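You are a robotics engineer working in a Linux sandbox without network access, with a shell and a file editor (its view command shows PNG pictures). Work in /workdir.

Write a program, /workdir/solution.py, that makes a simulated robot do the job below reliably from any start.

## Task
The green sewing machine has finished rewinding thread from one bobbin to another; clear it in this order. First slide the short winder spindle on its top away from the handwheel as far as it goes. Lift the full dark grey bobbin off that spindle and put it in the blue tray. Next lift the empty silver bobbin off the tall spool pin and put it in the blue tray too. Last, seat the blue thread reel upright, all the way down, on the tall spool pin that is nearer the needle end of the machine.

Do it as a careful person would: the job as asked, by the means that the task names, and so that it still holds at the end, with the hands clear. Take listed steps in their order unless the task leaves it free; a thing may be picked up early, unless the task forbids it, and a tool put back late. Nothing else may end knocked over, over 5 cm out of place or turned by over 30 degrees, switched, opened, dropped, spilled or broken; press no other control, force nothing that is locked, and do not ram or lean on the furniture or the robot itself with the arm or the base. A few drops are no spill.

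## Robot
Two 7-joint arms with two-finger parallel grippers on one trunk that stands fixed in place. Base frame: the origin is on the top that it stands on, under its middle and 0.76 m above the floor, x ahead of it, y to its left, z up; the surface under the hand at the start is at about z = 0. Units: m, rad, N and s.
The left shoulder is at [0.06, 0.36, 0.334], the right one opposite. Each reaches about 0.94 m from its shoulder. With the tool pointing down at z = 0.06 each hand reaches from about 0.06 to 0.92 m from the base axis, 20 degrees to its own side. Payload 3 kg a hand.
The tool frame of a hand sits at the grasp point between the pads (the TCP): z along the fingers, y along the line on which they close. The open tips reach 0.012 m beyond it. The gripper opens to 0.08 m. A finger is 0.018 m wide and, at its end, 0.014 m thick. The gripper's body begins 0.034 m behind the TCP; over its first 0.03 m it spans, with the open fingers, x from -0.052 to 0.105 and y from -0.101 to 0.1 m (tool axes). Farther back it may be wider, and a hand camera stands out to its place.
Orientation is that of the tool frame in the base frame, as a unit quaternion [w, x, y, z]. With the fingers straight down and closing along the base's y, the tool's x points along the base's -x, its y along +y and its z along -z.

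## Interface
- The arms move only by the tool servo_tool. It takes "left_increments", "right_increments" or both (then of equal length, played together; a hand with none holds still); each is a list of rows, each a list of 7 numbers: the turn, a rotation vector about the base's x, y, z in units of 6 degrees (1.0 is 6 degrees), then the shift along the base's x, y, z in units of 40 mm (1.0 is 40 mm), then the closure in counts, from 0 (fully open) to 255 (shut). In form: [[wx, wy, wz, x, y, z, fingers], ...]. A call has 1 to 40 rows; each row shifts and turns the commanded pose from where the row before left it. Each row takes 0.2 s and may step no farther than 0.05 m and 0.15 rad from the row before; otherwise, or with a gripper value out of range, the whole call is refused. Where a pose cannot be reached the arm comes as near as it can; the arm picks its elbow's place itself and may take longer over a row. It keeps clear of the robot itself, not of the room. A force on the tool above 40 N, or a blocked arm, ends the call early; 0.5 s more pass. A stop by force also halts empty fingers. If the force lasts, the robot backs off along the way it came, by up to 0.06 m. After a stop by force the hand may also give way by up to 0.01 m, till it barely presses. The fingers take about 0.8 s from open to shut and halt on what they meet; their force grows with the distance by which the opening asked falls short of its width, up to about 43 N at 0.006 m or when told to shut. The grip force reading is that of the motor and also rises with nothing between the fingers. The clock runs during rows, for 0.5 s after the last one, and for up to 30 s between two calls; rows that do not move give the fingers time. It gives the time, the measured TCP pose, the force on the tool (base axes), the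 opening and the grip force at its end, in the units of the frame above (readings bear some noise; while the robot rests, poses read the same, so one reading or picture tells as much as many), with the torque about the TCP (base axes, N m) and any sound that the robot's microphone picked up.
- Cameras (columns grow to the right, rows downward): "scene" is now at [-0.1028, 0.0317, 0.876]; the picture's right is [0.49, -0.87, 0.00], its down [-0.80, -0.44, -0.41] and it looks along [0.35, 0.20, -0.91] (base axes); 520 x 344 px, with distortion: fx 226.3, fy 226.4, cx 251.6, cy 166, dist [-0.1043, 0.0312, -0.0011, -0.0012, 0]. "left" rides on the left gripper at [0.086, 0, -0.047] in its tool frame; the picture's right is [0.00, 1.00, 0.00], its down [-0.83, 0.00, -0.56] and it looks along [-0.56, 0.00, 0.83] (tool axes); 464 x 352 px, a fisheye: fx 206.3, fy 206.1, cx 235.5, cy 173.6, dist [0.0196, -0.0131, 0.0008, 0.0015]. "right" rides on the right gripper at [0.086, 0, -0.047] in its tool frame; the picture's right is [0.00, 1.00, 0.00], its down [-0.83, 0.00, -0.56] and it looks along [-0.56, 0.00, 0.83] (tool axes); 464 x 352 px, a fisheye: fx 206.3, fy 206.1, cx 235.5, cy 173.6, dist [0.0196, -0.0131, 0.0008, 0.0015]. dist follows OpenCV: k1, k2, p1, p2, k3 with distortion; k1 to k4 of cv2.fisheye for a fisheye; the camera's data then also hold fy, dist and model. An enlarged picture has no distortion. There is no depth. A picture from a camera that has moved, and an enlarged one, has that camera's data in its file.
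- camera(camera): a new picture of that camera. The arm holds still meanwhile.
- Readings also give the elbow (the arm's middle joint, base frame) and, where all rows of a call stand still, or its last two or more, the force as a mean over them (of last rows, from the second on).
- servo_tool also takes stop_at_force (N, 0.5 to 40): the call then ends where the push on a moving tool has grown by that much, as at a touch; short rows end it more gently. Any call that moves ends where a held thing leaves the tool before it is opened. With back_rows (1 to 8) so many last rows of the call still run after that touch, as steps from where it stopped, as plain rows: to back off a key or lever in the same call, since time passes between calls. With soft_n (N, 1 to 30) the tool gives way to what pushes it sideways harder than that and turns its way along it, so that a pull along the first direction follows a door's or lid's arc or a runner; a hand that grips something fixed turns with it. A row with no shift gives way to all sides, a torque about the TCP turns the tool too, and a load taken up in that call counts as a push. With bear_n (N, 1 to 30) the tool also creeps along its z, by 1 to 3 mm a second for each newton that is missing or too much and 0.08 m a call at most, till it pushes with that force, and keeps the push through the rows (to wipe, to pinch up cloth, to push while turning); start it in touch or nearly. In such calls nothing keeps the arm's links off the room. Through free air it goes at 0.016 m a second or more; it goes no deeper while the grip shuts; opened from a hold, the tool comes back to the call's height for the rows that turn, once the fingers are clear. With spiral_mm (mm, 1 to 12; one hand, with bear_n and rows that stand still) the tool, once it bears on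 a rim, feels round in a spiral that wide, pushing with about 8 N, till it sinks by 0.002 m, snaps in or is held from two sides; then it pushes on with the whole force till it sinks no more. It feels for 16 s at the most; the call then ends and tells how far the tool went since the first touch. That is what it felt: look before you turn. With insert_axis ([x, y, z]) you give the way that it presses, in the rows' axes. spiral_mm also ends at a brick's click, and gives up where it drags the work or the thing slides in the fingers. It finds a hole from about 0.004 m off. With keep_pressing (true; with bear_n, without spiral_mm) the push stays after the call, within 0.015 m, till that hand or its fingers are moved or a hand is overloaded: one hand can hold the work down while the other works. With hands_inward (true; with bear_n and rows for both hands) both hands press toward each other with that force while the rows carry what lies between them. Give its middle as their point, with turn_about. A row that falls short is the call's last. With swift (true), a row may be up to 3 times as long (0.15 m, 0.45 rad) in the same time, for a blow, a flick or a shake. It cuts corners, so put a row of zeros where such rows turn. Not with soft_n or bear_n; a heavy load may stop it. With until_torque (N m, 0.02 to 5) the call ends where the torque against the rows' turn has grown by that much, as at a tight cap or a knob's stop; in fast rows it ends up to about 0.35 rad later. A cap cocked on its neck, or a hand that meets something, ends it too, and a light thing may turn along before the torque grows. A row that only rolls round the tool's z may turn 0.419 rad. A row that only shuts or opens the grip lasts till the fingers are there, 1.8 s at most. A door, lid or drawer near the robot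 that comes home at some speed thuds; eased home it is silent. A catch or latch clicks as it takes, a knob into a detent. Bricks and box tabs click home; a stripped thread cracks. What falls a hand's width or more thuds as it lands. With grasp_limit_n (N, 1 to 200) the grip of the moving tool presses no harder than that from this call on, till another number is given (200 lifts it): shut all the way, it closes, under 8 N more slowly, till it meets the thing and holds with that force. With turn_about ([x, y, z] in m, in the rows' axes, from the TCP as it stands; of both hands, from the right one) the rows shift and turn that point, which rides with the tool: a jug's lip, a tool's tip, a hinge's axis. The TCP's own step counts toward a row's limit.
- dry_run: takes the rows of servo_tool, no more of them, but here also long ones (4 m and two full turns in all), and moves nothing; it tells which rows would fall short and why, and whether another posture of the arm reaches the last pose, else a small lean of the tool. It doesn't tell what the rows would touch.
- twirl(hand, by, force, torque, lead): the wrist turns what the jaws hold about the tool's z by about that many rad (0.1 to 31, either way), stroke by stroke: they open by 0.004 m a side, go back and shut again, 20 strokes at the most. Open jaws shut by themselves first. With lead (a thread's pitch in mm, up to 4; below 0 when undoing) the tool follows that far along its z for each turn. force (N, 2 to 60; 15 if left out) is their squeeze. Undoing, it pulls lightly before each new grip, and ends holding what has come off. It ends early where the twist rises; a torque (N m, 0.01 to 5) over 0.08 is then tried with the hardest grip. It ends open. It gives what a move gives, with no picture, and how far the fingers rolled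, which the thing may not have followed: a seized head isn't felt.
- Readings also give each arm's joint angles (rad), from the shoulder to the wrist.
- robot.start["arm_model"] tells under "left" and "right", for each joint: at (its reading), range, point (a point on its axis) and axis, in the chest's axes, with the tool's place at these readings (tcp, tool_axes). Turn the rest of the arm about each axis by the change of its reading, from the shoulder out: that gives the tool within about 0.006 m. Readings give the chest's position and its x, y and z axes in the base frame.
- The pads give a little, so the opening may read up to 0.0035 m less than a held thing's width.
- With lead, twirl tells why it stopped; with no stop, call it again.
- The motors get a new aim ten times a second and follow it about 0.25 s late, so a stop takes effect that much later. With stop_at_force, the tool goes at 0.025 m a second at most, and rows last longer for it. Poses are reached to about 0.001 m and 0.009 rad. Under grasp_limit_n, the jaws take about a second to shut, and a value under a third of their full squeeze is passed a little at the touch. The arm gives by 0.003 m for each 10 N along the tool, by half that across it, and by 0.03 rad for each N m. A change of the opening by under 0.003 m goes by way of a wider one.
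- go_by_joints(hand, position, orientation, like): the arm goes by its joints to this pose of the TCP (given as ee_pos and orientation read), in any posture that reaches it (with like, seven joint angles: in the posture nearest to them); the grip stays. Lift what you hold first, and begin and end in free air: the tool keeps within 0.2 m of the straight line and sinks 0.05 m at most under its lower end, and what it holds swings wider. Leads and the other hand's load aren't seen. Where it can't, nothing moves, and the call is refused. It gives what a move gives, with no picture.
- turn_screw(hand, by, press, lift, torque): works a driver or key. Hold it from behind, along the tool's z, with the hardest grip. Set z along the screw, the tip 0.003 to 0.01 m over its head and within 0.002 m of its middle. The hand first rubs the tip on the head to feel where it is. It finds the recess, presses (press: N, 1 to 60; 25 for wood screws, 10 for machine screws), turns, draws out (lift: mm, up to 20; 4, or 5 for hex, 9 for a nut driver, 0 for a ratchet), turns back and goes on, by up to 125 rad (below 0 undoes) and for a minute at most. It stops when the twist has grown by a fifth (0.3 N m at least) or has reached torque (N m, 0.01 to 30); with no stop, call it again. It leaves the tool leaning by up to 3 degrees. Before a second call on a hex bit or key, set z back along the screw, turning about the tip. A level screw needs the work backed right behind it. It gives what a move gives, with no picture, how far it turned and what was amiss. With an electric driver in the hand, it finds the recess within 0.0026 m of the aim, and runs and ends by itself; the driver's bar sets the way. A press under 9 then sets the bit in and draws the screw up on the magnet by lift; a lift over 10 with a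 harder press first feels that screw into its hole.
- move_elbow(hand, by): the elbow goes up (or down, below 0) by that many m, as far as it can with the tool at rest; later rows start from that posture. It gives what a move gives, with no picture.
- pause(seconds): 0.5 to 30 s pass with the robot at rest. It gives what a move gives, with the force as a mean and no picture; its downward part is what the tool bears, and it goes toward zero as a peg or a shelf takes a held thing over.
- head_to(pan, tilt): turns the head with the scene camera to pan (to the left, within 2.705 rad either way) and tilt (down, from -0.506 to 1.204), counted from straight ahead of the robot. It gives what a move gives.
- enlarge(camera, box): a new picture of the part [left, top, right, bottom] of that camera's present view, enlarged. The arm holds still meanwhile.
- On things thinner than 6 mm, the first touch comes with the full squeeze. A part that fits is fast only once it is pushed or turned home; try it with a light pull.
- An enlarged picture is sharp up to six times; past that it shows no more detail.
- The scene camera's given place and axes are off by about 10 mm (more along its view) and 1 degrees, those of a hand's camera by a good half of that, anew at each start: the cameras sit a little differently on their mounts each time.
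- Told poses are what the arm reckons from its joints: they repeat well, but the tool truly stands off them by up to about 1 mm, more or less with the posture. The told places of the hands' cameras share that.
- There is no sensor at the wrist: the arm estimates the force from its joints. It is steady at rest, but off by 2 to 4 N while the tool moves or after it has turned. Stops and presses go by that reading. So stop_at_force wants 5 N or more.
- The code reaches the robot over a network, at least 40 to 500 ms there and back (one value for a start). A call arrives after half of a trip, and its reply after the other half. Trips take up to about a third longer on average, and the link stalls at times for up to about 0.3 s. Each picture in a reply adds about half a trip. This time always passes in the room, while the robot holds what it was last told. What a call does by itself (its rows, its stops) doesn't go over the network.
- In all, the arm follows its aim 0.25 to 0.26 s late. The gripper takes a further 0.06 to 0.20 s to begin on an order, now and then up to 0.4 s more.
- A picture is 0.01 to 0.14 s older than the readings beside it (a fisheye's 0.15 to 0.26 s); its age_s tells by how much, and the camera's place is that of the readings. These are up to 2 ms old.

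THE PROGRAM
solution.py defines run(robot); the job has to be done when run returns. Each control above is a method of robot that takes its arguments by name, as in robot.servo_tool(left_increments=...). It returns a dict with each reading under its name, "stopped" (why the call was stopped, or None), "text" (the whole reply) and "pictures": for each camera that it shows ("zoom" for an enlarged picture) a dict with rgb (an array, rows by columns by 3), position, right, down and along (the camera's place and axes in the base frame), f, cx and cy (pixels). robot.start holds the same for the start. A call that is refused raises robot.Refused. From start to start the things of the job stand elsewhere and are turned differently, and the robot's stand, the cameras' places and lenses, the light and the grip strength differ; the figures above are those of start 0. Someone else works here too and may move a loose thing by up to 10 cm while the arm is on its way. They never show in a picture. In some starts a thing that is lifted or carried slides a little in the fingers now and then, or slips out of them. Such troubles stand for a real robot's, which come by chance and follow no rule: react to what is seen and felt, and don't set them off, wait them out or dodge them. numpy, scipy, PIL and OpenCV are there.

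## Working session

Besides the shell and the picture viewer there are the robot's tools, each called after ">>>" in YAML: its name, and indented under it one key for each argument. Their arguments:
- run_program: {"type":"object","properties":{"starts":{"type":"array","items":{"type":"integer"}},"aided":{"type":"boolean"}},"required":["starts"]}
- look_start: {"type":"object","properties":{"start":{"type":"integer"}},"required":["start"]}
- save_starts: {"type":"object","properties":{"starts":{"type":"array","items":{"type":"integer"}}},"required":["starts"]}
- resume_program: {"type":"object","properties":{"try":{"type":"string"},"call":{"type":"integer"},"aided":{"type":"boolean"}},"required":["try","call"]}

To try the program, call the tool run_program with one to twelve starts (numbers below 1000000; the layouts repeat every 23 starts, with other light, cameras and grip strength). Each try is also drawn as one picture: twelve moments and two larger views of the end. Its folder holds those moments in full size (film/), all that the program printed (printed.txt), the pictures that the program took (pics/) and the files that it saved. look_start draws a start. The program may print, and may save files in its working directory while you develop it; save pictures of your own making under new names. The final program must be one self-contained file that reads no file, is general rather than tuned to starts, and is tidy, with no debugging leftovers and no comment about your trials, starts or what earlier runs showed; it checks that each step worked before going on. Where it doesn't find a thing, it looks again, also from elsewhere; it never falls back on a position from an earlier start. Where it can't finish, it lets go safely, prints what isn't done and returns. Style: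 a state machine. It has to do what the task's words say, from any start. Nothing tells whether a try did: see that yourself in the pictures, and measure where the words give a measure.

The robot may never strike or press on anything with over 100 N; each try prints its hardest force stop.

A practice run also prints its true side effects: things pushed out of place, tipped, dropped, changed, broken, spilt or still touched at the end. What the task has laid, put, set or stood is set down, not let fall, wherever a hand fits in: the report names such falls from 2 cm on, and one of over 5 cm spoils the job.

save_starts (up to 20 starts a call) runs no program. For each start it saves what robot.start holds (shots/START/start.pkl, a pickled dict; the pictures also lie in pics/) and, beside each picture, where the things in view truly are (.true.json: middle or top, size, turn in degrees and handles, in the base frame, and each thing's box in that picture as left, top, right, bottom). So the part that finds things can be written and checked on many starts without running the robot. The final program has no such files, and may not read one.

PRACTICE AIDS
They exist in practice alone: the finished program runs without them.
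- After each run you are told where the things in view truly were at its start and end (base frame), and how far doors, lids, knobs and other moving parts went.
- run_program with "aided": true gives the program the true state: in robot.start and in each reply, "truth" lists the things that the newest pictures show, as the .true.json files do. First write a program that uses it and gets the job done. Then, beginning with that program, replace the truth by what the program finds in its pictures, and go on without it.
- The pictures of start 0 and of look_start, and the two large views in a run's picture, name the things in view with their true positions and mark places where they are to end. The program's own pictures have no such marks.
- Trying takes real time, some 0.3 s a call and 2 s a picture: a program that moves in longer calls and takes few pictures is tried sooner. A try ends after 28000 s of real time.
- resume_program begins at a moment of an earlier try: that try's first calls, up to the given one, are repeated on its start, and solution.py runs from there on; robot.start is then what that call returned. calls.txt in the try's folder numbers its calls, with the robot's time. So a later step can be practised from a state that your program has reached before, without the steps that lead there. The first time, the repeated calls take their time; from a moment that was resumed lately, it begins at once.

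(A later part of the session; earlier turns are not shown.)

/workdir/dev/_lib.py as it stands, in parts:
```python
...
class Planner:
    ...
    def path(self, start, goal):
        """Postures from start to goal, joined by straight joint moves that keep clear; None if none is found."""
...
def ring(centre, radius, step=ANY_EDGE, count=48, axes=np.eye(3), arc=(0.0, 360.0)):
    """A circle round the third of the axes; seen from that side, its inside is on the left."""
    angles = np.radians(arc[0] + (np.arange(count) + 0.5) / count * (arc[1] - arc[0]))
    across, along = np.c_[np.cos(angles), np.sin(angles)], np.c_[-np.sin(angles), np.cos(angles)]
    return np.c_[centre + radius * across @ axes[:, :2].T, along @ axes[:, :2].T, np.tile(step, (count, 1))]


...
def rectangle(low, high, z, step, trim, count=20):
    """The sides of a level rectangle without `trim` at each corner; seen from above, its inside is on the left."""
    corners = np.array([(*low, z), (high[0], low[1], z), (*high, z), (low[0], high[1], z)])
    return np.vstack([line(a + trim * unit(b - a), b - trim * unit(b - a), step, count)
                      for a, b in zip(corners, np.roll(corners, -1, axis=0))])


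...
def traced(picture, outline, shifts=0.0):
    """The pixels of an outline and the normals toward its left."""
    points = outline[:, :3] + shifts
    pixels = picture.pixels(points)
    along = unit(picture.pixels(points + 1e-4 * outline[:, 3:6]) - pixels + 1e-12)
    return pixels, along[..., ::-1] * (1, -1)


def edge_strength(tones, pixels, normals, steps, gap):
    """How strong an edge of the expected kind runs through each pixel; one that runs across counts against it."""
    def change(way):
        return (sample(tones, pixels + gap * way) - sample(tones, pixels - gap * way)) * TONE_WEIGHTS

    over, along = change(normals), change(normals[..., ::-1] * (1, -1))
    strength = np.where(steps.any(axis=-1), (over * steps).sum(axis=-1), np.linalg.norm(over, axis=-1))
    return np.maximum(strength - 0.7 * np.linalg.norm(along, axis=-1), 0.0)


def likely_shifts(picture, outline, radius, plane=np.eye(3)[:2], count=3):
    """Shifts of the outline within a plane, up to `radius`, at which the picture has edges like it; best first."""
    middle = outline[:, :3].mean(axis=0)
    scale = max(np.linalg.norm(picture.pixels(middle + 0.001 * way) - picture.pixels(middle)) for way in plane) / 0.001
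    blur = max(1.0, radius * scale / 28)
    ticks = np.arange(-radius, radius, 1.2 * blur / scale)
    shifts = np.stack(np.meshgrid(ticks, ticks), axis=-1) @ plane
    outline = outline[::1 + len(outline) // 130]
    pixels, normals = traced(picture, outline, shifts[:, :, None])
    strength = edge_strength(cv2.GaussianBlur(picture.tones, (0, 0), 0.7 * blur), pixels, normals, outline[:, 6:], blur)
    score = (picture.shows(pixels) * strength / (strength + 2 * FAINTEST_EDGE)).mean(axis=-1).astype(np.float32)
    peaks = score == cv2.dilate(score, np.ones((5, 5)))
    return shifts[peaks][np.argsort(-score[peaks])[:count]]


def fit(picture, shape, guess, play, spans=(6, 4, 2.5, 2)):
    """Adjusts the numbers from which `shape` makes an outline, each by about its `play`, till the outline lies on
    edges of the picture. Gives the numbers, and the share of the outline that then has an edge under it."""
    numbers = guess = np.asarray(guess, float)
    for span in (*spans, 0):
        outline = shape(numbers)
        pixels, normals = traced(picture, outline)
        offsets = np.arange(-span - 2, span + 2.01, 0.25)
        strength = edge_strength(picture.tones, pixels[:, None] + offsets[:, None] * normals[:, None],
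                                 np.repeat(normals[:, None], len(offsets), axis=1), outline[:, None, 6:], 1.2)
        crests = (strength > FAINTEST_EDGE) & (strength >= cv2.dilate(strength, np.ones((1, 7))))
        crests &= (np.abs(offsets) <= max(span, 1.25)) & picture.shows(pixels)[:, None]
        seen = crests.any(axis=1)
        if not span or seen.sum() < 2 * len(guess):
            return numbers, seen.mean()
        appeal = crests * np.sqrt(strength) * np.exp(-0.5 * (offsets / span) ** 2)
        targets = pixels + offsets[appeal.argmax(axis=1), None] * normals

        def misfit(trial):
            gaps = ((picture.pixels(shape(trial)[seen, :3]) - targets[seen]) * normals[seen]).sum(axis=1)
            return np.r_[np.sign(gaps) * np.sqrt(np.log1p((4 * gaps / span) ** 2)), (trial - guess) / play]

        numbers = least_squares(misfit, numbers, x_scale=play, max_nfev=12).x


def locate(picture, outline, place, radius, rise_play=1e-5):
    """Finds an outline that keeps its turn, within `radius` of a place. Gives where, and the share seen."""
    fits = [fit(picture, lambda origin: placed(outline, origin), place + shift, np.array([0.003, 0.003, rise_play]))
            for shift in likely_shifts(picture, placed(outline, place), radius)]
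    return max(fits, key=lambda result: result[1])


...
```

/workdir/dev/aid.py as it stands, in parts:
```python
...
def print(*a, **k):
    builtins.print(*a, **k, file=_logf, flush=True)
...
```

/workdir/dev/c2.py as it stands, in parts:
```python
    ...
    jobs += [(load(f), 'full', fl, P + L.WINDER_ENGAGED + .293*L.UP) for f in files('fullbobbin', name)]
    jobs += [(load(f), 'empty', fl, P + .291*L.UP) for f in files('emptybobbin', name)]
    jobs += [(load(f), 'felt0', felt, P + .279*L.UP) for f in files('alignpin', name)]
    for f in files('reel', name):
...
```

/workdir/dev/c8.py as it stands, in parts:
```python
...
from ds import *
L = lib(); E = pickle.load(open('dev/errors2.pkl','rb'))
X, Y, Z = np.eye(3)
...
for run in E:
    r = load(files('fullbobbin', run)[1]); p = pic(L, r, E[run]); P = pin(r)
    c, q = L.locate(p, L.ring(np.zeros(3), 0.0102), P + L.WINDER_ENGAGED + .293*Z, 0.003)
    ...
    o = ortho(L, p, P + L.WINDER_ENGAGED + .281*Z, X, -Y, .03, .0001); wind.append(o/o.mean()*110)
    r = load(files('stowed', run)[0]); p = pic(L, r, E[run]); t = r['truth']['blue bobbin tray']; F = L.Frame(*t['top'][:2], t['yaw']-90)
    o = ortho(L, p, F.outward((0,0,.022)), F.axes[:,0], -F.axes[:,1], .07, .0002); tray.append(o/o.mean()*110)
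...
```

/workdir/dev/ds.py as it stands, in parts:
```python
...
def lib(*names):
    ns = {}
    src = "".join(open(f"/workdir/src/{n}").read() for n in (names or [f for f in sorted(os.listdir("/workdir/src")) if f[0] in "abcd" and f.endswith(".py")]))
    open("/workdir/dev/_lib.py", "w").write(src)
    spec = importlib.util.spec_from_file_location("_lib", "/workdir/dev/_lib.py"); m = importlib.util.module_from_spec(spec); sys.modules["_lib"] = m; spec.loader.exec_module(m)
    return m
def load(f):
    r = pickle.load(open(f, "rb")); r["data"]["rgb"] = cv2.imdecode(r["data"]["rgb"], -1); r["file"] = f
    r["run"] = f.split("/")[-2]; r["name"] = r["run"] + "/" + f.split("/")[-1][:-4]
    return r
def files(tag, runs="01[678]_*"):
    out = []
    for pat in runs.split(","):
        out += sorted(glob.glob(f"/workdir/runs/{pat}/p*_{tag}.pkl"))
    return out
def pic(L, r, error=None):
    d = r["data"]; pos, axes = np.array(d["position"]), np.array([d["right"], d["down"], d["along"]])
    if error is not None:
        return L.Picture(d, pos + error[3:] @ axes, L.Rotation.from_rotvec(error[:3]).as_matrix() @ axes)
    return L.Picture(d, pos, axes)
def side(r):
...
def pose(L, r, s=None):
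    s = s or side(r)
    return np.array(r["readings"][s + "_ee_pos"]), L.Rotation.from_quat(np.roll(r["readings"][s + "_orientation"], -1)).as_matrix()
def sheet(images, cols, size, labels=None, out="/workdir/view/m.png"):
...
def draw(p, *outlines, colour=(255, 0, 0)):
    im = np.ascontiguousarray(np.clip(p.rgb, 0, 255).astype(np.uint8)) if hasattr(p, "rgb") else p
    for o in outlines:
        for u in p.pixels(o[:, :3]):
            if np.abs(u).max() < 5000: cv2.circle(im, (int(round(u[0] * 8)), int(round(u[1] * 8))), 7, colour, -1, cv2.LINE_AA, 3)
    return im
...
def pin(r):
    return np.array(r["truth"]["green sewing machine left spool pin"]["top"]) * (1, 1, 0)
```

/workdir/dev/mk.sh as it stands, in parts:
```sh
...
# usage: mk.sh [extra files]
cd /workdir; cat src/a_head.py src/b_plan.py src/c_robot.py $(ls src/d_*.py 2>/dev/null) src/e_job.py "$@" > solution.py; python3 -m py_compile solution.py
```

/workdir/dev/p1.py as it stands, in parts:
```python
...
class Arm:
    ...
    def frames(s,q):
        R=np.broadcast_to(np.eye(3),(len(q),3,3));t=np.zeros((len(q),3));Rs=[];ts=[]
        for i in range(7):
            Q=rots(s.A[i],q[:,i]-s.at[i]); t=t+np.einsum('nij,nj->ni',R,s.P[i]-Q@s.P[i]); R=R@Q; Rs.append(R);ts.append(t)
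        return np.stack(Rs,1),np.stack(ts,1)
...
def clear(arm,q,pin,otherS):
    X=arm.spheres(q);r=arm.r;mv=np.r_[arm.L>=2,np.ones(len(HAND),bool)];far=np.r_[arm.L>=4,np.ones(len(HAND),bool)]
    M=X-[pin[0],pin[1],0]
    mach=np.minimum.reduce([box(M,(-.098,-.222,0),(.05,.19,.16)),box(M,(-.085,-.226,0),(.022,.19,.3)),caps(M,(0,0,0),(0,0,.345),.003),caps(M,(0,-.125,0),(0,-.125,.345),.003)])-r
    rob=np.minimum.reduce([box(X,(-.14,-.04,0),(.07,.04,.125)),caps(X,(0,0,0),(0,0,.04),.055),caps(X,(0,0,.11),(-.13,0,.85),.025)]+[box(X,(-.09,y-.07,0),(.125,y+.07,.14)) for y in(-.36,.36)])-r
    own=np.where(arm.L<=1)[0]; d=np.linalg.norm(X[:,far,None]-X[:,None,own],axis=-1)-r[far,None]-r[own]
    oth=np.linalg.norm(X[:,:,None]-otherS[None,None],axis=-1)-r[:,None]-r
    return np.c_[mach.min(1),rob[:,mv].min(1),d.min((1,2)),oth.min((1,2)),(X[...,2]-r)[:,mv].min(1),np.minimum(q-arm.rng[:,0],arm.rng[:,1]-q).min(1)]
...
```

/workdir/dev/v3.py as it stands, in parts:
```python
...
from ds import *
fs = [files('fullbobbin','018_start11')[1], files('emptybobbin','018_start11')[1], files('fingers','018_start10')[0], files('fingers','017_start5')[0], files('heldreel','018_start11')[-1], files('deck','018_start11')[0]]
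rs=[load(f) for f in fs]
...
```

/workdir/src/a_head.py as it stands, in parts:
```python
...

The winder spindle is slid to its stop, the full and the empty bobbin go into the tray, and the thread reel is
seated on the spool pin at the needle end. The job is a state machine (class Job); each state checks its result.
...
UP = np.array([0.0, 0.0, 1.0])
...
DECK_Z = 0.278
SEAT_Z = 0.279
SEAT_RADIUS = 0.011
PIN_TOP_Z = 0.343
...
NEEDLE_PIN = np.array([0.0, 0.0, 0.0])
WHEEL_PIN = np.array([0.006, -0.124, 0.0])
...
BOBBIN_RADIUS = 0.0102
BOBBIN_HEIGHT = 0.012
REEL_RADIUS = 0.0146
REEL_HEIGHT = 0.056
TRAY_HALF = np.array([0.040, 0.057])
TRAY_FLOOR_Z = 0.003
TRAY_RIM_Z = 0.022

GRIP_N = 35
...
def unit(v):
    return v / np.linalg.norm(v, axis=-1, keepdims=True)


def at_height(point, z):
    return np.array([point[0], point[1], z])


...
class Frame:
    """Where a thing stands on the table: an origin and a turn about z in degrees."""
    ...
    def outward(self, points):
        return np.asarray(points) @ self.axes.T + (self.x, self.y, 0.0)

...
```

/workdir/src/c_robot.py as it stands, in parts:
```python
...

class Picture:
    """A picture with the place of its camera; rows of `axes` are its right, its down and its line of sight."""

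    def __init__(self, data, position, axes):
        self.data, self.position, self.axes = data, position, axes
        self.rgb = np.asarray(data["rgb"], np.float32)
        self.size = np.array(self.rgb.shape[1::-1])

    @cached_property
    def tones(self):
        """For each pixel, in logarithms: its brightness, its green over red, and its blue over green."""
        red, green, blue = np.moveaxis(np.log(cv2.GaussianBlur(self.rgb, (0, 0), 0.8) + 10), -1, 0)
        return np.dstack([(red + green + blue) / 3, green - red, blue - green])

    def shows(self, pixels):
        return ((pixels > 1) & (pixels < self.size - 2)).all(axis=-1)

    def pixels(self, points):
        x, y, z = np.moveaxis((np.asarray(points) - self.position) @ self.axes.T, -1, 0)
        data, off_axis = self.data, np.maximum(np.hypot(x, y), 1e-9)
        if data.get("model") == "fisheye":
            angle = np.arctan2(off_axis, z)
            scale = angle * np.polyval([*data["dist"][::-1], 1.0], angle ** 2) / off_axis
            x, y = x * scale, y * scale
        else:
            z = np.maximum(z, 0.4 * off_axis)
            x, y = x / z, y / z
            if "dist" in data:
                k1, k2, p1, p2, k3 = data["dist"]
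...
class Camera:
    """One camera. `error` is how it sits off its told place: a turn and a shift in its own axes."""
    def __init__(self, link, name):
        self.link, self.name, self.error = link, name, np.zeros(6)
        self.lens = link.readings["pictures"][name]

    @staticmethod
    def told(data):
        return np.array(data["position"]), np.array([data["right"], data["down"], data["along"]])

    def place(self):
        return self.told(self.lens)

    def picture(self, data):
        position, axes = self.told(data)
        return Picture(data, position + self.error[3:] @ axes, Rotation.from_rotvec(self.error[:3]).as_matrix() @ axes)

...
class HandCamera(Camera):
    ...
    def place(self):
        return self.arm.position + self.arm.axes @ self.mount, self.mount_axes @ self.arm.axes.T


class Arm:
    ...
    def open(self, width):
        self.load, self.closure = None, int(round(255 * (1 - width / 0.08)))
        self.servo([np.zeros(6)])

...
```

```bash
cd /workdir && python3 - <<'EOF'
s = open('src/c_robot.py').read()
a = s.index("class Picture:"); b = s.index("    def shows(self")
s = s[:a] + '''class Picture:
    """A picture with the place of its camera; rows of `axes` are its right, its down and its line of sight."""

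    def __init__(self, data, position, axes, cast=np.zeros(3)):
        self.data, self.position, self.axes, self.cast = data, position, axes, cast
        self.size = np.array(np.shape(data["rgb"])[1::-1])

    @cached_property
    def tones(self):
        """For each pixel, in logarithms: its brightness, its green over red, and its blue over green."""
        smooth = cv2.GaussianBlur(np.asarray(self.data["rgb"], np.float32), (0, 0), 0.8)
        red, green, blue = np.moveaxis(np.log(smooth + 10), -1, 0)
        return (np.dstack([(red + green + blue) / 3, green - red, blue - green]) - self.cast).astype(np.float32)

    def colour_cast(self):
        """The tint of the bright, nearly grey parts of the picture, which are mostly the robot itself."""
        tones = self.tones.reshape(-1, 3)
        pale = (tones[:, 0] > np.percentile(tones[:, 0], 60)) & (np.abs(tones[:, 1:]).max(axis=1) < 0.3)
        return np.median(tones[pale], axis=0) * (0, 1, 1) if pale.any() else np.zeros(3)

''' + s[b:]
s = s.replace('''        self.lens = link.readings["pictures"][name]
''', '''        self.lens = link.readings["pictures"][name]
        self.cast = Picture(self.lens, *self.told(self.lens)).colour_cast()
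''')
s = s.replace('''        return Picture(data, position + self.error[3:] @ axes, Rotation.from_rotvec(self.error[:3]).as_matrix() @ axes)''',
'''        turn = Rotation.from_rotvec(self.error[:3]).as_matrix()
        return Picture(data, position + self.error[3:] @ axes, turn @ axes, self.cast)''')
open('src/c_robot.py','w').write(s)

s = open('src/a_head.py').read()
s = s.replace("REEL_HEIGHT = 0.056\n", "REEL_HEIGHT = 0.056\nREEL_FLANGE = 0.0027\nREEL_THREAD_RADIUS = 0.0134\nREEL_HOLE_RADIUS = 0.0034\n")
s = s.replace("TRAY_HALF = np.array([0.040, 0.057])", "TRAY_HALF = np.array([0.042, 0.0595])\nTRAY_FLOOR_HALF = np.array([0.036, 0.053])")
open('src/a_head.py','w').write(s)

s = open('dev/ds.py').read()
s = s.replace('''def pic(L, r, error=None):
    d = r["data"]; pos, axes = np.array(d["position"]), np.array([d["right"], d["down"], d["along"]])
    if error is not None:
        return L.Picture(d, pos + error[3:] @ axes, L.Rotation.from_rotvec(error[:3]).as_matrix() @ axes)
    return L.Picture(d, pos, axes)''','''CASTS = {}
def cast(L, r):
    if "cast" in r: return r["cast"]
    n = int(r["run"].split("start")[1]); cam = "scene" if r["data"]["position"][2] > .8 else side(r)
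    if (n, cam) not in CASTS:
        d = pickle.load(open(f"/workdir/shots/{n}/start.pkl", "rb"))["pictures"][cam]
        CASTS[n, cam] = L.Picture(d, *L.Camera.told(d)).colour_cast()
    return CASTS[n, cam]
def pic(L, r, error=None):
    d = r["data"]; pos, axes = np.array(d["position"]), np.array([d["right"], d["down"], d["along"]])
    if error is None: error = r.get("error", np.zeros(6))
    p = L.Picture(d, pos + error[3:] @ axes, L.Rotation.from_rotvec(error[:3]).as_matrix() @ axes, cast(L, r))
    p.rgb = d["rgb"].astype(np.float32)
    return p''')
open('dev/ds.py','w').write(s)
EOF
cat > src/d1_fit.py <<'EOF'


# ---------------------------------------------------------------- fitting outlines to pictures

# An outline is an array with a row for each of its points: the point, the direction in which the outline runs there,
# the step in tones (see Picture.tones) expected from its right to its left as the camera sees it, and 1 if the point
# should be in view. With a step of zeros any edge will do.
ANY_EDGE = np.zeros(3)
BRIGHTER, GREENER, BLUER = np.eye(3)
TONE_WEIGHTS = np.array([1.0, 1.5, 1.5], np.float32)
FAINTEST_EDGE = 0.06


def ring(centre, radius, step=ANY_EDGE, count=48, axes=np.eye(3), arc=(0.0, 360.0)):
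    """A circle round the third of the axes; seen from that side, its inside is on the left."""
    angles = np.radians(arc[0] + (np.arange(count) + 0.5) / count * (arc[1] - arc[0]))
    across, along = np.c_[np.cos(angles), np.sin(angles)], np.c_[-np.sin(angles), np.cos(angles)]
    return np.c_[centre + radius * across @ axes[:, :2].T, along @ axes[:, :2].T, np.tile([*step, 1], (count, 1))]


def line(start, end, step=ANY_EDGE, count=12):
    span = np.subtract(end, start)
    return np.c_[start + np.outer((np.arange(count) + 0.5) / count, span), np.tile([*unit(span), *step, 1], (count, 1))]


def rectangle(low, high, z, step, trim, spacing):
    """The sides of a level rectangle without `trim` at each corner; seen from above, its inside is on the left."""
    corners = np.array([(*low, z), (high[0], low[1], z), (*high, z), (low[0], high[1], z)])
    return np.vstack([line(a + trim * unit(b - a), b - trim * unit(b - a), step, int(np.linalg.norm(b - a) / spacing))
                      for a, b in zip(corners, np.roll(corners, -1, axis=0))])


def placed(outline, origin, axes=np.eye(3)):
    return np.c_[outline[:, :3] @ axes.T + origin, outline[:, 3:6] @ axes.T, outline[:, 6:]]


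def sample(image, pixels):
    flat = np.resize(pixels, (-(-pixels.size // 2048), 1024, 2)).astype(np.float32)
    values = cv2.remap(image, flat, None, cv2.INTER_LINEAR, borderMode=cv2.BORDER_REPLICATE)
    return values.reshape(-1, 3)[:pixels.size // 2].reshape(*pixels.shape[:-1], 3)


def traced(picture, outline, shifts=0.0):
    """The pixels of an outline and the normals toward its left."""
    points = outline[:, :3] + shifts
    pixels = picture.pixels(points)
    along = unit(picture.pixels(points + 1e-4 * outline[:, 3:6]) - pixels + 1e-12)
    return pixels, along[..., ::-1] * (1, -1)


def edge_strength(tones, pixels, normals, steps, gap):
    """How strong an edge of the expected kind runs through each pixel; one that runs across counts against it."""
    def change(way):
        return (sample(tones, pixels + gap * way) - sample(tones, pixels - gap * way)) * TONE_WEIGHTS

    over, along = change(normals), change(normals[..., ::-1] * (1, -1))
    strength = np.where(steps.any(axis=-1), (over * steps).sum(axis=-1), np.linalg.norm(over, axis=-1))
    return np.maximum(strength - 0.7 * np.linalg.norm(along, axis=-1), 0.0)


def likely_shifts(picture, outline, radius, count=3, plane=np.eye(3)[:2]):
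    """Shifts of the outline within a plane, up to `radius`, at which the picture has edges like it; best first."""
    outline = outline[outline[:, 9] > 0]
    outline = outline[::1 + len(outline) // 130]
    middle = outline[:, :3].mean(axis=0)
    scale = max(np.linalg.norm(picture.pixels(middle + 0.001 * way) - picture.pixels(middle)) for way in plane) / 0.001
    blur = max(1.0, scale * min(radius / 28, np.ptp(outline[:, :3], axis=0).max() / 16))
    tones = cv2.GaussianBlur(picture.tones, (0, 0), 0.7 * blur)
    ticks = np.arange(-radius, radius, 1.2 * blur / scale)
    shifts = np.stack(np.meshgrid(ticks, ticks), axis=-1) @ plane
    score = np.zeros(shifts.shape[:2], np.float32)
    for row in range(len(ticks)):
        pixels, normals = traced(picture, outline, shifts[row, :, None])
        strength = edge_strength(tones, pixels, normals, outline[:, 6:9], blur)
        score[row] = (picture.shows(pixels) * strength / (strength + 2 * FAINTEST_EDGE)).mean(axis=-1)
    peaks = score == cv2.dilate(score, np.ones((5, 5)))
    return shifts[peaks][np.argsort(-score[peaks])[:count]]


def edges_near(picture, outline, span):
    """Which points of the outline have an edge within `span` pixels; where that edge is; and the normals there."""
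    pixels, normals = traced(picture, outline)
    offsets = np.arange(-span - 1, span + 1.01, 0.25)
    strength = edge_strength(picture.tones, pixels[:, None] + offsets[:, None] * normals[:, None],
                             np.repeat(normals[:, None], len(offsets), axis=1), outline[:, None, 6:9], 1.2)
    crests = (strength > FAINTEST_EDGE) & (strength >= cv2.dilate(strength, np.ones((1, 7))))
    crests &= (np.abs(offsets) <= span) & (picture.shows(pixels) & (outline[:, 9] > 0))[:, None]
    appeal = crests * np.sqrt(strength) * np.exp(-0.5 * (offsets / span) ** 2)
    return crests.any(axis=1), pixels + offsets[appeal.argmax(axis=1), None] * normals, normals


def share_seen(picture, outline):
    return edges_near(picture, outline, 1.25)[0].sum() / max(outline[:, 9].sum(), 1)


def fit(picture, shape, guesses, play, spans=(6, 4, 2.5, 2)):
    """Adjusts the numbers from which `shape` makes an outline, each by about its `play`, till the outline lies on
    edges of the picture. Gives the numbers that come of the best guess, and the share of the outline seen there."""
    best = None, 0.0
    for guess in guesses:
        numbers = guess = np.asarray(guess, float)
        for span in spans:
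            seen, targets, normals = edges_near(picture, shape(numbers), span)

            def misfit(trial):
                gaps = ((picture.pixels(shape(trial)[:, :3]) - targets) * normals).sum(axis=1)[seen]
                return np.r_[np.sign(gaps) * np.sqrt(np.log1p((4 * gaps / span) ** 2)), (trial - guess) / play]

            numbers = least_squares(misfit, numbers, x_scale=np.array(play), max_nfev=12).x
        best = max(best, (numbers, share_seen(picture, shape(numbers))), key=lambda result: result[1])
    return best


def locate(picture, outline, place, radius, rise_play=1e-5, count=3):
    """Finds an outline that keeps its turn, within `radius` of a place. Gives where, and the share seen."""
    guesses = place + likely_shifts(picture, placed(outline, place), radius, count)
    return fit(picture, lambda origin: placed(outline, origin), guesses, (0.003, 0.003, rise_play))


def patches(picture, colour, middle, radius, pitch):
    """The patches of a colour on the level plane round `middle`, the largest first, as arrays of places."""
    ticks = np.arange(-radius, radius, pitch)
    points = middle + np.stack(np.meshgrid(ticks, ticks), axis=-1) @ np.eye(3)[:2]
    pixels = picture.pixels(points)
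    mask = colour(*np.moveaxis(sample(picture.tones, pixels), -1, 0)) & picture.shows(pixels)
    count, labels, stats, _ = cv2.connectedComponentsWithStats(
        cv2.morphologyEx(mask.astype(np.uint8), cv2.MORPH_OPEN, np.ones((3, 3))))
    return [points[labels == label] for label in 1 + np.argsort(-stats[1:, cv2.CC_STAT_AREA])[:6]]


def bounding_frame(patch):
    """The frame in the middle of the least rectangle round a patch, with its y along the longer side."""
    middle, size, angle = cv2.minAreaRect(patch[:, :2].astype(np.float32))
    return Frame(*middle, (angle + 90 * (size[0] > size[1]) + 90) % 180 - 90)


def fit_frame(picture, outline, frames, radius):
    """Fits an outline that stands level, beginning within `radius` of each of the frames."""
    def shape(numbers):
        return placed(outline, at_height(numbers, 0.0), Frame(*numbers).axes)

    starts = [np.array([frame.x, frame.y, frame.yaw]) for frame in frames]
    guesses = [start + shift for start in starts for shift in likely_shifts(picture, shape(start), radius, 2)]
    numbers, seen = fit(picture, shape, guesses, (0.01, 0.01, 5.0), (12, 6, 4, 2.5, 2))
    return (Frame(*numbers) if seen else None), seen
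EOF
cat > src/d2_see.py <<'EOF'


# ---------------------------------------------------------------- what the things look like

# Edges of a finger that face the hand's camera: both ends (tool x, distance from the pad's face, tool z; in mm),
# and whether it is brighter on their left.
FINGER_EDGES = [((9, 9.2, 9.3), (9, 9.2, -4.5), 1), ((9, 14.2, 9), (9, 14.2, -4.5), 0),
                ((9, 1, 9.9), (9, 13.5, 9.9), 0), ((9, 0.5, -5.5), (9, 6.5, -5.5), 1),
                ((9, 16.4, -6.3), (9, 23.6, -19.3), 0), ((9, 8.5, -6.8), (9, 16.9, -20.5), 0),
                ((7, 8.1, -5.5), (-7, 8.1, -5.5), 1), ((-8.5, 0.5, -5.5), (-8.5, 6.5, -5.5), 0)]
FELT = ring(np.zeros(3), SEAT_RADIUS, -GREENER, 32)
DECK_MIDDLE = np.array([-0.024, -0.013, DECK_Z])
DECK = np.vstack([rectangle((-0.0668, -0.196), (0.019, 0.170), 0.276, GREENER, 0.01, 0.012),
                  placed(FELT, WHEEL_PIN + SEAT_Z * UP), placed(FELT, NEEDLE_PIN + SEAT_Z * UP)])
TRAY = rectangle(-TRAY_HALF, TRAY_HALF, TRAY_RIM_Z, unit(GREENER + BLUER), 0.008, 0.004)
# The upper flange of a bobbin that lies flat: its rim, and the outer and inner ends of its windows.
BOBBIN = np.vstack([ring(BOBBIN_HEIGHT * UP, radius, count=count)
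                    for radius, count in ((BOBBIN_RADIUS, 53), (0.0084, 29), (0.0053, 19))])


def machine_green(bright, green, blue):
    return (green > 0.14) & (blue < -0.06) & (blue > -0.5)


def tray_blue(bright, green, blue):
    return (green > 0.08) & (green + blue > 0.24) & (blue > 0.05)


def thread_blue(bright, green, blue):
    return (blue > 0.2) & (blue > 0.75 * green) & (green > 0.05)


def mount_error(picture, position, axes, opening):
    """How a hand's camera sits off its told place (see Camera), from the fingers in its picture; None if unclear."""
    edges = [line(*(np.array(ends) / 1000 + (0, opening / 2, 0)) * (1, side, 1), side * step * BRIGHTER)
             for side in (1, -1) for *ends, step in FINGER_EDGES]
    fingers = placed(np.vstack(edges), position - picture.position, axes)

    def shape(error):
        turn = picture.axes.T @ Rotation.from_rotvec(error[:3]).as_matrix() @ picture.axes
        return placed(placed(fingers, -error[3:] @ picture.axes), picture.position, turn)

    starts = [np.r_[0, 0, 0, 0, 0, depth] for depth in np.arange(-0.015, 0.016, 0.006)]
    guesses = [start - np.r_[0, 0, 0, picture.axes @ shift] for start in starts
               for shift in likely_shifts(picture, shape(start), 0.018, 1, picture.axes[:2])]
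    error, seen = fit(picture, shape, guesses, (0.002, 0.002, 0.01, 0.005, 0.005, 0.005))
    SEEN.append(seen)
    return error if seen > 0.55 else None


def find_machine(picture):
    """Roughly the middle of the machine: that of the largest green patch."""
    found = patches(picture, machine_green, np.array([0.4, 0.0, 0.23]), 0.9, 0.006)
    return found[0].mean(axis=0) if found and len(found[0]) > 400 else None


def find_deck(picture, middle):
    """The machine's frame, from a picture taken above it. The spool pins tell its two ends apart."""
    found = patches(picture, machine_green, at_height(middle, DECK_Z), 0.35, 0.003)
    if not found:
        return None
    box = bounding_frame(found[0])
    turned = [Frame(box.x, box.y, yaw) for yaw in (box.yaw, box.yaw + 180)]
    frame, seen = fit_frame(picture, DECK, [Frame(*f.outward(-DECK_MIDDLE)[:2], f.yaw) for f in turned], 0.04)
    SEEN.append(seen)
    return frame if seen > 0.55 else None


def find_tray(picture, middle, radius, expected=None):
    """The tray's frame. Of a tray that is where it was expected, less has to be in view."""
    if expected:
        frame, seen = fit_frame(picture, TRAY, [expected], 0.012)
        SEEN.append(seen)
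        if seen > 0.4:
            return frame
    for patch in patches(picture, tray_blue, at_height(middle, TRAY_RIM_Z), radius, 0.002)[:3]:
        box = bounding_frame(patch)
        frame, seen = fit_frame(picture, TRAY, [box, Frame(box.x, box.y, box.yaw % 180 - 90)], 0.04)
        SEEN.append(seen)
        if seen > 0.6:
            return frame
    return None


def tray_contents(picture, tray):
    """Places in the tray's frame, 1 mm apart, at which something covers its blue floor."""
    ticks = [np.arange(0.003 - half, half - 0.002, 0.001) for half in TRAY_FLOOR_HALF]
    places = np.stack([*np.meshgrid(*ticks), np.full((len(ticks[1]), len(ticks[0])), 0.012)], axis=-1)
    blueness = sample(picture.tones, picture.pixels(tray.outward(places)))[..., 1:].sum(axis=-1)
    covered = (blueness < 0.45 * np.median(blueness)).astype(np.uint8)
    covered = cv2.morphologyEx(cv2.morphologyEx(covered, cv2.MORPH_CLOSE, np.ones((5, 5))), cv2.MORPH_OPEN, np.ones((5, 5)))
    return places[covered > 0][:, :2]


def find_bobbin(picture, foot, radius):
    """The foot of a bobbin that lies flat within `radius` of a place."""
    foot, seen = locate(picture, BOBBIN, foot, radius)
    SEEN.append(seen)
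    return foot if seen > 0.45 else None


def find_pin_top(picture, foot):
    """The top of a bare spool pin whose foot is near the given place, seen from well above."""
    foot, seen = locate(picture, FELT, at_height(foot, SEAT_Z), 0.012)
    SEEN.append(seen)
    return at_height(foot, PIN_TOP_Z) if seen > 0.55 else None


def tilted(tilt):
    return Rotation.from_rotvec([*tilt, 0.0]).apply(UP)


def reel_outline(top, axis, eye):
    """A reel as it is seen from the side of its top. Its first 72 points are those of the top flange and the hole."""
    view = eye - top
    aside = view - (view @ axis) * axis + 1e-9
    axes = np.c_[unit(aside), np.cross(axis, unit(aside)), axis]
    foot = top - REEL_HEIGHT * axis
    near = [ring(top, REEL_RADIUS, count=24, axes=axes, arc=(90, 270)),
            ring(top - REEL_FLANGE * axis, REEL_RADIUS, count=24, axes=axes, arc=(-90, 90)),
            ring(top, REEL_HOLE_RADIUS, -BRIGHTER, 24, axes)]
    far = np.vstack([ring(foot, REEL_RADIUS, count=20, axes=axes, arc=(-80, 80)),
                     ring(foot + REEL_FLANGE * axis, REEL_THREAD_RADIUS, -BRIGHTER, 20, axes, (-70, 70))])
    toward = eye - far[:, :3]
    crossing = far[:, :3] + toward * ((top - REEL_FLANGE * axis - far[:, :3]) @ axis / (toward @ axis))[:, None]
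    far[:, 9] = np.linalg.norm(crossing - top + REEL_FLANGE * axis, axis=1) > REEL_RADIUS + 0.0005
    return np.vstack([*near, far])


def find_standing_reel(picture, middle, radius):
    """The foot of an upright reel within `radius` of a place, and how much of it is seen."""
    def shape(foot):
        return reel_outline(at_height(foot, REEL_HEIGHT), UP, picture.position)

    shifts = likely_shifts(picture, shape(middle)[:72], radius, 3 if radius < 0.1 else 8)
    foot, seen = fit(picture, shape, (middle + shifts)[:, :2], (0.003, 0.003))
    SEEN.append(seen)
    return at_height(foot, 0.0) if seen > 0.65 else None


def find_held_reel(picture, top):
    """The foot and the axis of a reel that is about upright, with its top near the given place."""
    def shape(numbers):
        return reel_outline(numbers[:3], tilted(numbers[3:]), picture.position)

    tops = [top + rise * UP for rise in (-0.008, -0.004, 0.0, 0.004)]
    guesses = [np.r_[top + shift, 0, 0] for top in tops
               for shift in likely_shifts(picture, shape(np.r_[top, 0, 0])[:72], 0.01, 1)]
    top, seen = fit(picture, lambda top: shape(np.r_[top, 0, 0])[:72], np.array(guesses)[:, :3], [0.004] * 3)
    SEEN.append(seen)
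    if seen < 0.6:
        return None
    shifts = likely_shifts(picture, shape(np.r_[top, 0, 0])[72:], 0.012) if shape(np.r_[top, 0, 0])[72:, 9].any() else []
    guesses = [np.r_[top, 0, 0]] + [np.r_[top, np.cross(shift, UP)[:2] / REEL_HEIGHT] for shift in shifts]
    numbers, seen = fit(picture, shape, guesses, (0.002, 0.002, 0.002, 0.04, 0.04))
    SEEN.append(seen)
    axis = tilted(numbers[3:])
    return numbers[:3] - REEL_HEIGHT * axis, axis


SEEN = []
EOF
cat > dev/d1.py <<'EOF'
import sys, time; sys.path.insert(0,'dev')
from ds import *
L = lib(); E = pickle.load(open('dev/errors2.pkl','rb')); Z = L.UP
what = sys.argv[1]; ims=[]
def seen():
    s = np.round(L.SEEN,2); L.SEEN.clear(); return s
def tray_truth(r):
    t = r['truth']['blue bobbin tray']; return L.Frame(*t['top'][:2], t['yaw']-90)
def fd(a, b): return None if a is None else np.round([1000*(a.x-b.x), 1000*(a.y-b.y), a.yaw-b.yaw],1)
for run in E:
    t=time.time(); out=[]
    if what == 'machine':
        r = load(files('room', run)[0]); P = pin(r); m = L.find_machine(pic(L, r)); out.append(((m-P-L.DECK_MIDDLE)*1000).round()[:2])
        for tag in ('deck','over'):
            r = load(files(tag, run)[0]); p = pic(L, r, E[run]); f = L.find_deck(p, m); out += [fd(f, L.Frame(*P[:2],0)), seen()]
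            if f: ims.append(draw(p, L.placed(L.DECK, (f.x,f.y,0), f.axes)))
    if what == 'tray':
        for f in files('table', run)[:1] + files('tray', run):
            r = load(f); p = pic(L, r, None if 'table' in f else E[run]); T = tray_truth(r)
            g = L.find_tray(p, np.array([.17,.07,0]), .35, None if 'table' in f else L.Frame(T.x+.004,T.y-.005,T.yaw+2)); out += [fd(g, T), seen()]
            if g: ims.append(draw(p, L.placed(L.TRAY, (g.x,g.y,0), g.axes)))
    if what == 'bobbin':
        for tag, seat in (('fullbobbin', L.WINDER_ENGAGED+.281*Z), ('emptybobbin', .279*Z)):
            for f in files(tag, run):
                r = load(f); p = pic(L, r, E[run]); g = L.find_bobbin(p, pin(r)+seat+(.002,-.002,0), .008); out += [None if g is None else (1000*(g-pin(r)-seat))[:2].round(1), seen()]
                if g is not None: ims.append(draw(p, L.placed(L.BOBBIN, g)))
    if what == 'reel':
        for f in files('table', run)[:1] + [f for f in files('reel', run) if side(load(f))=='left']:
            r = load(f); sc = 'table' in f; p = pic(L, r, None if sc else E[run]); X = L.at_height(r['truth']['thread reel']['centre'],0)
            g = L.find_standing_reel(p, np.array([.17,.07,0]) if sc else X+(.01,-.012,0), .32 if sc else .045); out += [None if g is None else (1000*(g-X))[:2].round(1), seen()]
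            if g is not None: ims.append(draw(p, L.reel_outline(g+.056*Z, Z, p.position)))
    if what == 'held':
        for f in [f for f in files('heldreel', run) if side(load(f))=='left']:
            r = load(f); p = pic(L, r, E[run]); pos, A = pose(L, r); g = L.find_held_reel(p, pos+.012*Z)
            out += [None if g is None else ((1000*(g[0]-pos+.044*Z)).round(1), np.degrees(g[1][:2]).round(1)), seen()]
            if g is not None: o = L.reel_outline(g[0]+.056*g[1], g[1], p.position); ims.append(draw(p, o[o[:,9]>0]))
        for f in files('alignpin', run):
            r = load(f); p = pic(L, r, E[run]); g = L.find_pin_top(p, pin(r)); out += ['pin', (1000*(g-pin(r)))[:2].round(1), seen()]
    print(run.replace('start',''), *out, f'{time.time()-t:.1f}s')
k = max(1, len(ims)//int(sys.argv[2] if len(sys.argv)>2 else 12))
sheet(ims[::k][:12], 4, 350)
EOF
for w in machine tray bobbin reel; do echo == $w; OPENBLAS_NUM_THREADS=1 python3 dev/d1.py $w; done
```

```text
== machine
016_0 [-28. -32.] [ 0.3 -1.5 -0.3] [0.85] [ 0.8 -1.8 -0.4] [0.68] 1.6s
016_2 [-32. -14.] [ 2.4 -1.4 -0.2] [0.75] [ 1.4 -1.6 -0.1] [0.62] 1.5s
016_5 [-21. -12.] [-1.8  1.6  0.3] [0.78] [-1.6  0.8  0.1] [0.65] 1.3s
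016_7 [-21. -15.] [-2.1  0.5 -0.1] [0.75] [-1.   0.2 -0.1] [0.72] 1.3s
017_0 [-28. -31.] [ 0.6 -1.2 -0.4] [0.79] [ 1.5 -1.3 -1. ] [0.71] 1.5s
017_2 [-32. -14.] [ 2.2 -1.3 -0.1] [0.78] [ 1.2 -1.6 -0.1] [0.64] 1.6s
017_21 [-37. -20.] [ 0.8  0.4 -0.1] [0.78] [0.6 0.1 0. ] [0.73] 1.6s
017_5 [-21. -12.] [-1.8  1.2  0.3] [0.77] [-1.1  1.1  0. ] [0.67] 1.2s
018_10 [-18. -22.] [-0.9  1.4 -0.1] [0.79] [-0.9  0.7 -0.2] [0.67] 1.6s
018_11 [-20.  -5.] [-2.5 -2.  -0.6] [0.78] [-0.9 -1.6 -0.6] [0.75] 1.8s
018_12 [-16. -26.] [ 0.4  0.5 -0.1] [0.77] [ 0.2 -0.6  0. ] [0.69] 1.7s
018_19 [-20. -12.] [-1.5 -1.5 -0.3] [0.79] [-1.2 -0.8 -0.2] [0.71] 1.6s
018_3 [ 8. -2.] [-1.1  0.5 -0.4] [0.77] [-0.4 -0.2 -0.3] [0.69] 1.7s
018_4 [-12. -26.] [ 0.9  0.  -0.4] [0.75] [ 1.1 -0.7 -0.4] [0.7] 1.6s
018_6 [-16.   2.] [ 1.3 -1.7 -0.4] [0.75] [ 1.2 -1.3 -0.5] [0.65] 1.8s
018_8 [-15. -17.] [ 0.3 -1.9 -0.4] [0.77] [ 1.  -2.  -0.4] [0.72] 2.0s
== tray
016_0 [ -8.3 -18.1   0.3] [0.71] [-0.4  0.8 -0.2] [0.76] [-0.1  0.7  0.1] [0.71] 1.5s
016_2 [-9.   2.8  0.8] [0.79] [0.1 0.3 0.7] [0.73] [-0.   0.6  0.7] [0.69] [-0.2 -0.3 -0.7] [0.55] None [0.4  0.42 0.41] 3.9s
016_5 [-0.4 -2.4  0.7] [0.71] [1.4 2.7 1. ] [0.67] [1.4 2.  0.7] [0.65] [ 0.9  2.3 -0.5] [0.54] None [0.38 0.43 0.43 0.13] 4.2s
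016_7 [0.7 9.4 0.8] [0.71] [1.  2.1 0.4] [0.75] [0.8 1.5 0.2] [0.8] [ 0.7  2.7 -0.2] [0.69] [1.2 2.8 0.5] [0.44] 1.4s
017_0 [ -8.6 -18.    0.5] [0.71] [-0.4  1.1 -0.1] [0.76] [-0.4  1.1  0. ] [0.75] [-0.5  1.  -0.3] [0.67] None [0.36 0.36 0.36 0.24] 3.7s
017_2 [-9.   2.8  0.8] [0.77] [0.3 0.7 1.1] [0.7] [-0.1  0.9  0.9] [0.69] [ 0.4  0.2 -0.4] [0.53] [1.3 1.7 1.3] [0.41] 1.5s
017_21 [-17.4  -3.9   0.9] [0.72] [0.5 1.2 0.7] [0.72] [0.2 0.6 0.4] [0.6] [0.6 1.3 0.9] [0.67] [0.3 1.3 0.6] [0.42] 1.8s
017_5 [-0.3 -2.3  0.6] [0.71] [1.9 2.4 1. ] [0.75] [1.4 1.5 0.6] [0.66] [ 0.9  2.  -0.5] [0.54] [ 0.2  4.2 -1.2] [0.43] 2.0s
018_10 [  4.  -15.1   0.4] [0.7] [0.6 1.2 0.6] [0.66] [0.1 1.2 0.1] [0.78] [0.9 2.5 0.7] [0.54] [ 0.5  3.8 -0.2] [0.51] 1.7s
018_11 None [0.57 0.28] [-2.1  1.2 -0.7] [0.78] [-0.9  1.2 -0.3] [0.66] [-1.1  2.5  0.3] [0.67] [-1.1  1.7 -0.2] [0.43] 2.3s
018_12 [  1.4 -10.   -0.4] [0.71] [1.7 1.  1.1] [0.64] [1.7 0.8 0.9] [0.63] [ 1.1  1.7 -0.1] [0.47] None [0.37 0.37 0.38 0.28] 2.7s
018_19 [-11.2   6.2  -0.2] [0.63] [-0.6  1.5  0.3] [0.56] [-0.4  1.1 -0.5] [0.79] [ 1.2  2.6 -0. ] [0.6] [ 0.8  2.6 -0. ] [0.51] 1.4s
018_3 None [0.55] [-1.3  1.5 -0.3] [0.53] [-0.5  1.1 -0.7] [0.7] [-0.5  2.4  0.4] [0.48] [ 0.1  2.4 -0. ] [0.42] 1.5s
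018_4 [  1.8 -11.7  -0.9] [0.71] [0.7 0.  0.5] [0.72] [-0.1 -0.   0.1] [0.5] [-0.2 -0.2 -0.7] [0.58] None [0.35 0.37 0.38 0.37] 3.4s
018_6 None [0.57 0.26] [ 0.  -0.4  0.1] [0.58] [0.2 0.2 0.3] [0.67] [0.4 0.7 0.6] [0.43] None [0.35 0.35 0.36 0.22] 3.6s
018_8 [ 2.2 -4.9 -0.2] [0.71] [-0.2  0.7 -0.2] [0.74] [0.5 1.2 0.5] [0.5] [-0.4  2.   0.1] [0.51] None [0.36 0.36 0.36 0.3 ] 3.1s
== bobbin
016_0 [-0.4 -0.1] [0.84] [-0.4 -0.4] [0.84] [ 0.7 -1.1] [0.59] [ 0.7 -1.2] [0.61] 1.1s
016_2 [ 0.2 -0.4] [0.85] [0.  0.1] [0.83] [ 1.2 -1.4] [0.54] [ 0.9 -1.6] [0.58] 1.5s
016_5 [0.6 1.1] [0.84] [0.6 0.8] [0.84] [-0.4  1.7] [0.48] None [0.45] 1.4s
016_7 [0.3 1. ] [0.85] [0.1 0.6] [0.85] [-0.7  0.8] [0.51] [-0.4  0.9] [0.65] 1.4s
017_0 [-0.3  0.1] [0.84] [-0.2  0.1] [0.86] [ 0.6 -0.8] [0.58] [ 0.1 -0.5] [0.61] 1.1s
017_2 [ 0.5 -0.5] [0.84] [-0.2  0.3] [0.83] [ 0.8 -1.8] [0.56] [ 0.1 -1.4] [0.56] 1.7s
017_21 [0.  0.2] [0.84] [-0.1  0.3] [0.83] [0.5 0.5] [0.56] [0.2 0.1] [0.56] 1.7s
017_5 [0.6 1.1] [0.85] [0.7 0.7] [0.86] [-0.7  1.7] [0.52] [-0.3  1.3] [0.5] 1.8s
018_10 [0.5 0.7] [0.85] [0.6 0.6] [0.81] [-0.9  1.2] [0.5] [-1.3  1. ] [0.51] 1.6s
018_11 [-0.2  0.4] [0.83] [-0.   0.4] [0.84] [-1.3 -1.1] [0.51] [-1.  -0.8] [0.59] 1.6s
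018_12 [ 0.9 -0.5] [0.83] [ 0.5 -0. ] [0.85] None [0.42] [ 0.6 -0.4] [0.53] 1.7s
018_19 [-0.3  0.1] [0.84] [-0.2  0.2] [0.85] [-1.  -0.8] [0.5] [-1.2 -0.8] [0.56] 1.5s
018_3 [-0.5 -0.3] [0.84] [-0.3  0.2] [0.83] [-0.4  0.5] [0.46] [-0.7  0.5] [0.48] 1.3s
018_4 [ 0.7 -0.6] [0.84] [ 0.6 -0.4] [0.85] [0.8 0. ] [0.55] [ 0.7 -0.5] [0.6] 1.3s
018_6 [-0.2 -1.3] [0.84] [-0.3 -0.5] [0.83] [ 0.6 -0.9] [0.47] [-0.3 -0.8] [0.52] 1.7s
018_8 [-0.3 -0.2] [0.81] [-0.4  0.4] [0.83] [ 0.6 -0.9] [0.5] [ 0.  -0.9] [0.54] 1.6s
== reel
016_0 [ -3.3 -19.1] [1.] 6.6s
016_2 [-309.  -472.4] [0.9] 5.9s
016_5 [-289.  -615.1] [0.87] 6.0s
016_7 [4.5 8.6] [0.88] [0.3 0.5] [0.99] [0.7 0.4] [0.96] 7.1s
017_0 [ -3.4 -18.9] [1.] [-0.5 -1. ] [0.89] [-0.9 -1.1] [0.84] 6.6s
017_2 [-6.9 -0.4] [0.91] [-0.3  0.6] [0.99] [-0.7  0.5] [0.95] 7.4s
017_21 [-13.   -5.4] [0.99] [0.9 0.8] [0.98] [0.9 0.8] [0.97] 6.1s
017_5 [ 3.9 -2. ] [0.88] [0.4 0.1] [0.9] [ 0.3 -0.1] [0.72] [0.7 1.2] [0.98] [0.9 0.8] [0.97] 9.9s
018_10 [  8.8 -13.2] [0.88] [-1.  -0.6] [1.] [-0.9 -0.5] [0.9] [0.2 0.3] [0.88] [0.9 0.5] [0.83] 8.4s
018_11 [-1.9  9.1] [0.98] [-1.   0.4] [0.98] [-0.6  0.7] [0.98] 6.0s
018_12 [ 9.1 -9.4] [0.99] [ 1.  -0.4] [0.99] [ 0.6 -0.4] [0.95] 6.2s
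018_19 [-5.1  7.1] [0.98] [-0.7 -0.3] [0.99] [-0.6 -0.1] [0.98] 7.2s
018_3 [15.3  4.7] [0.99] [0.  0.4] [0.95] [0.  0.3] [0.88] 6.9s
018_4 [  9.2 -13.9] [0.91] [-0.3 -1. ] [0.97] [-0.1 -0.8] [0.89] 6.8s
018_6 [0.1 1.1] [0.98] [-0.3 -0.9] [0.76] [-0.  -0.7] [0.65] 7.3s
018_8 [ 8.9 -5.8] [0.96] [ 0.7 -0.9] [0.99] [ 0.3 -0.7] [0.98] 7.4s
```

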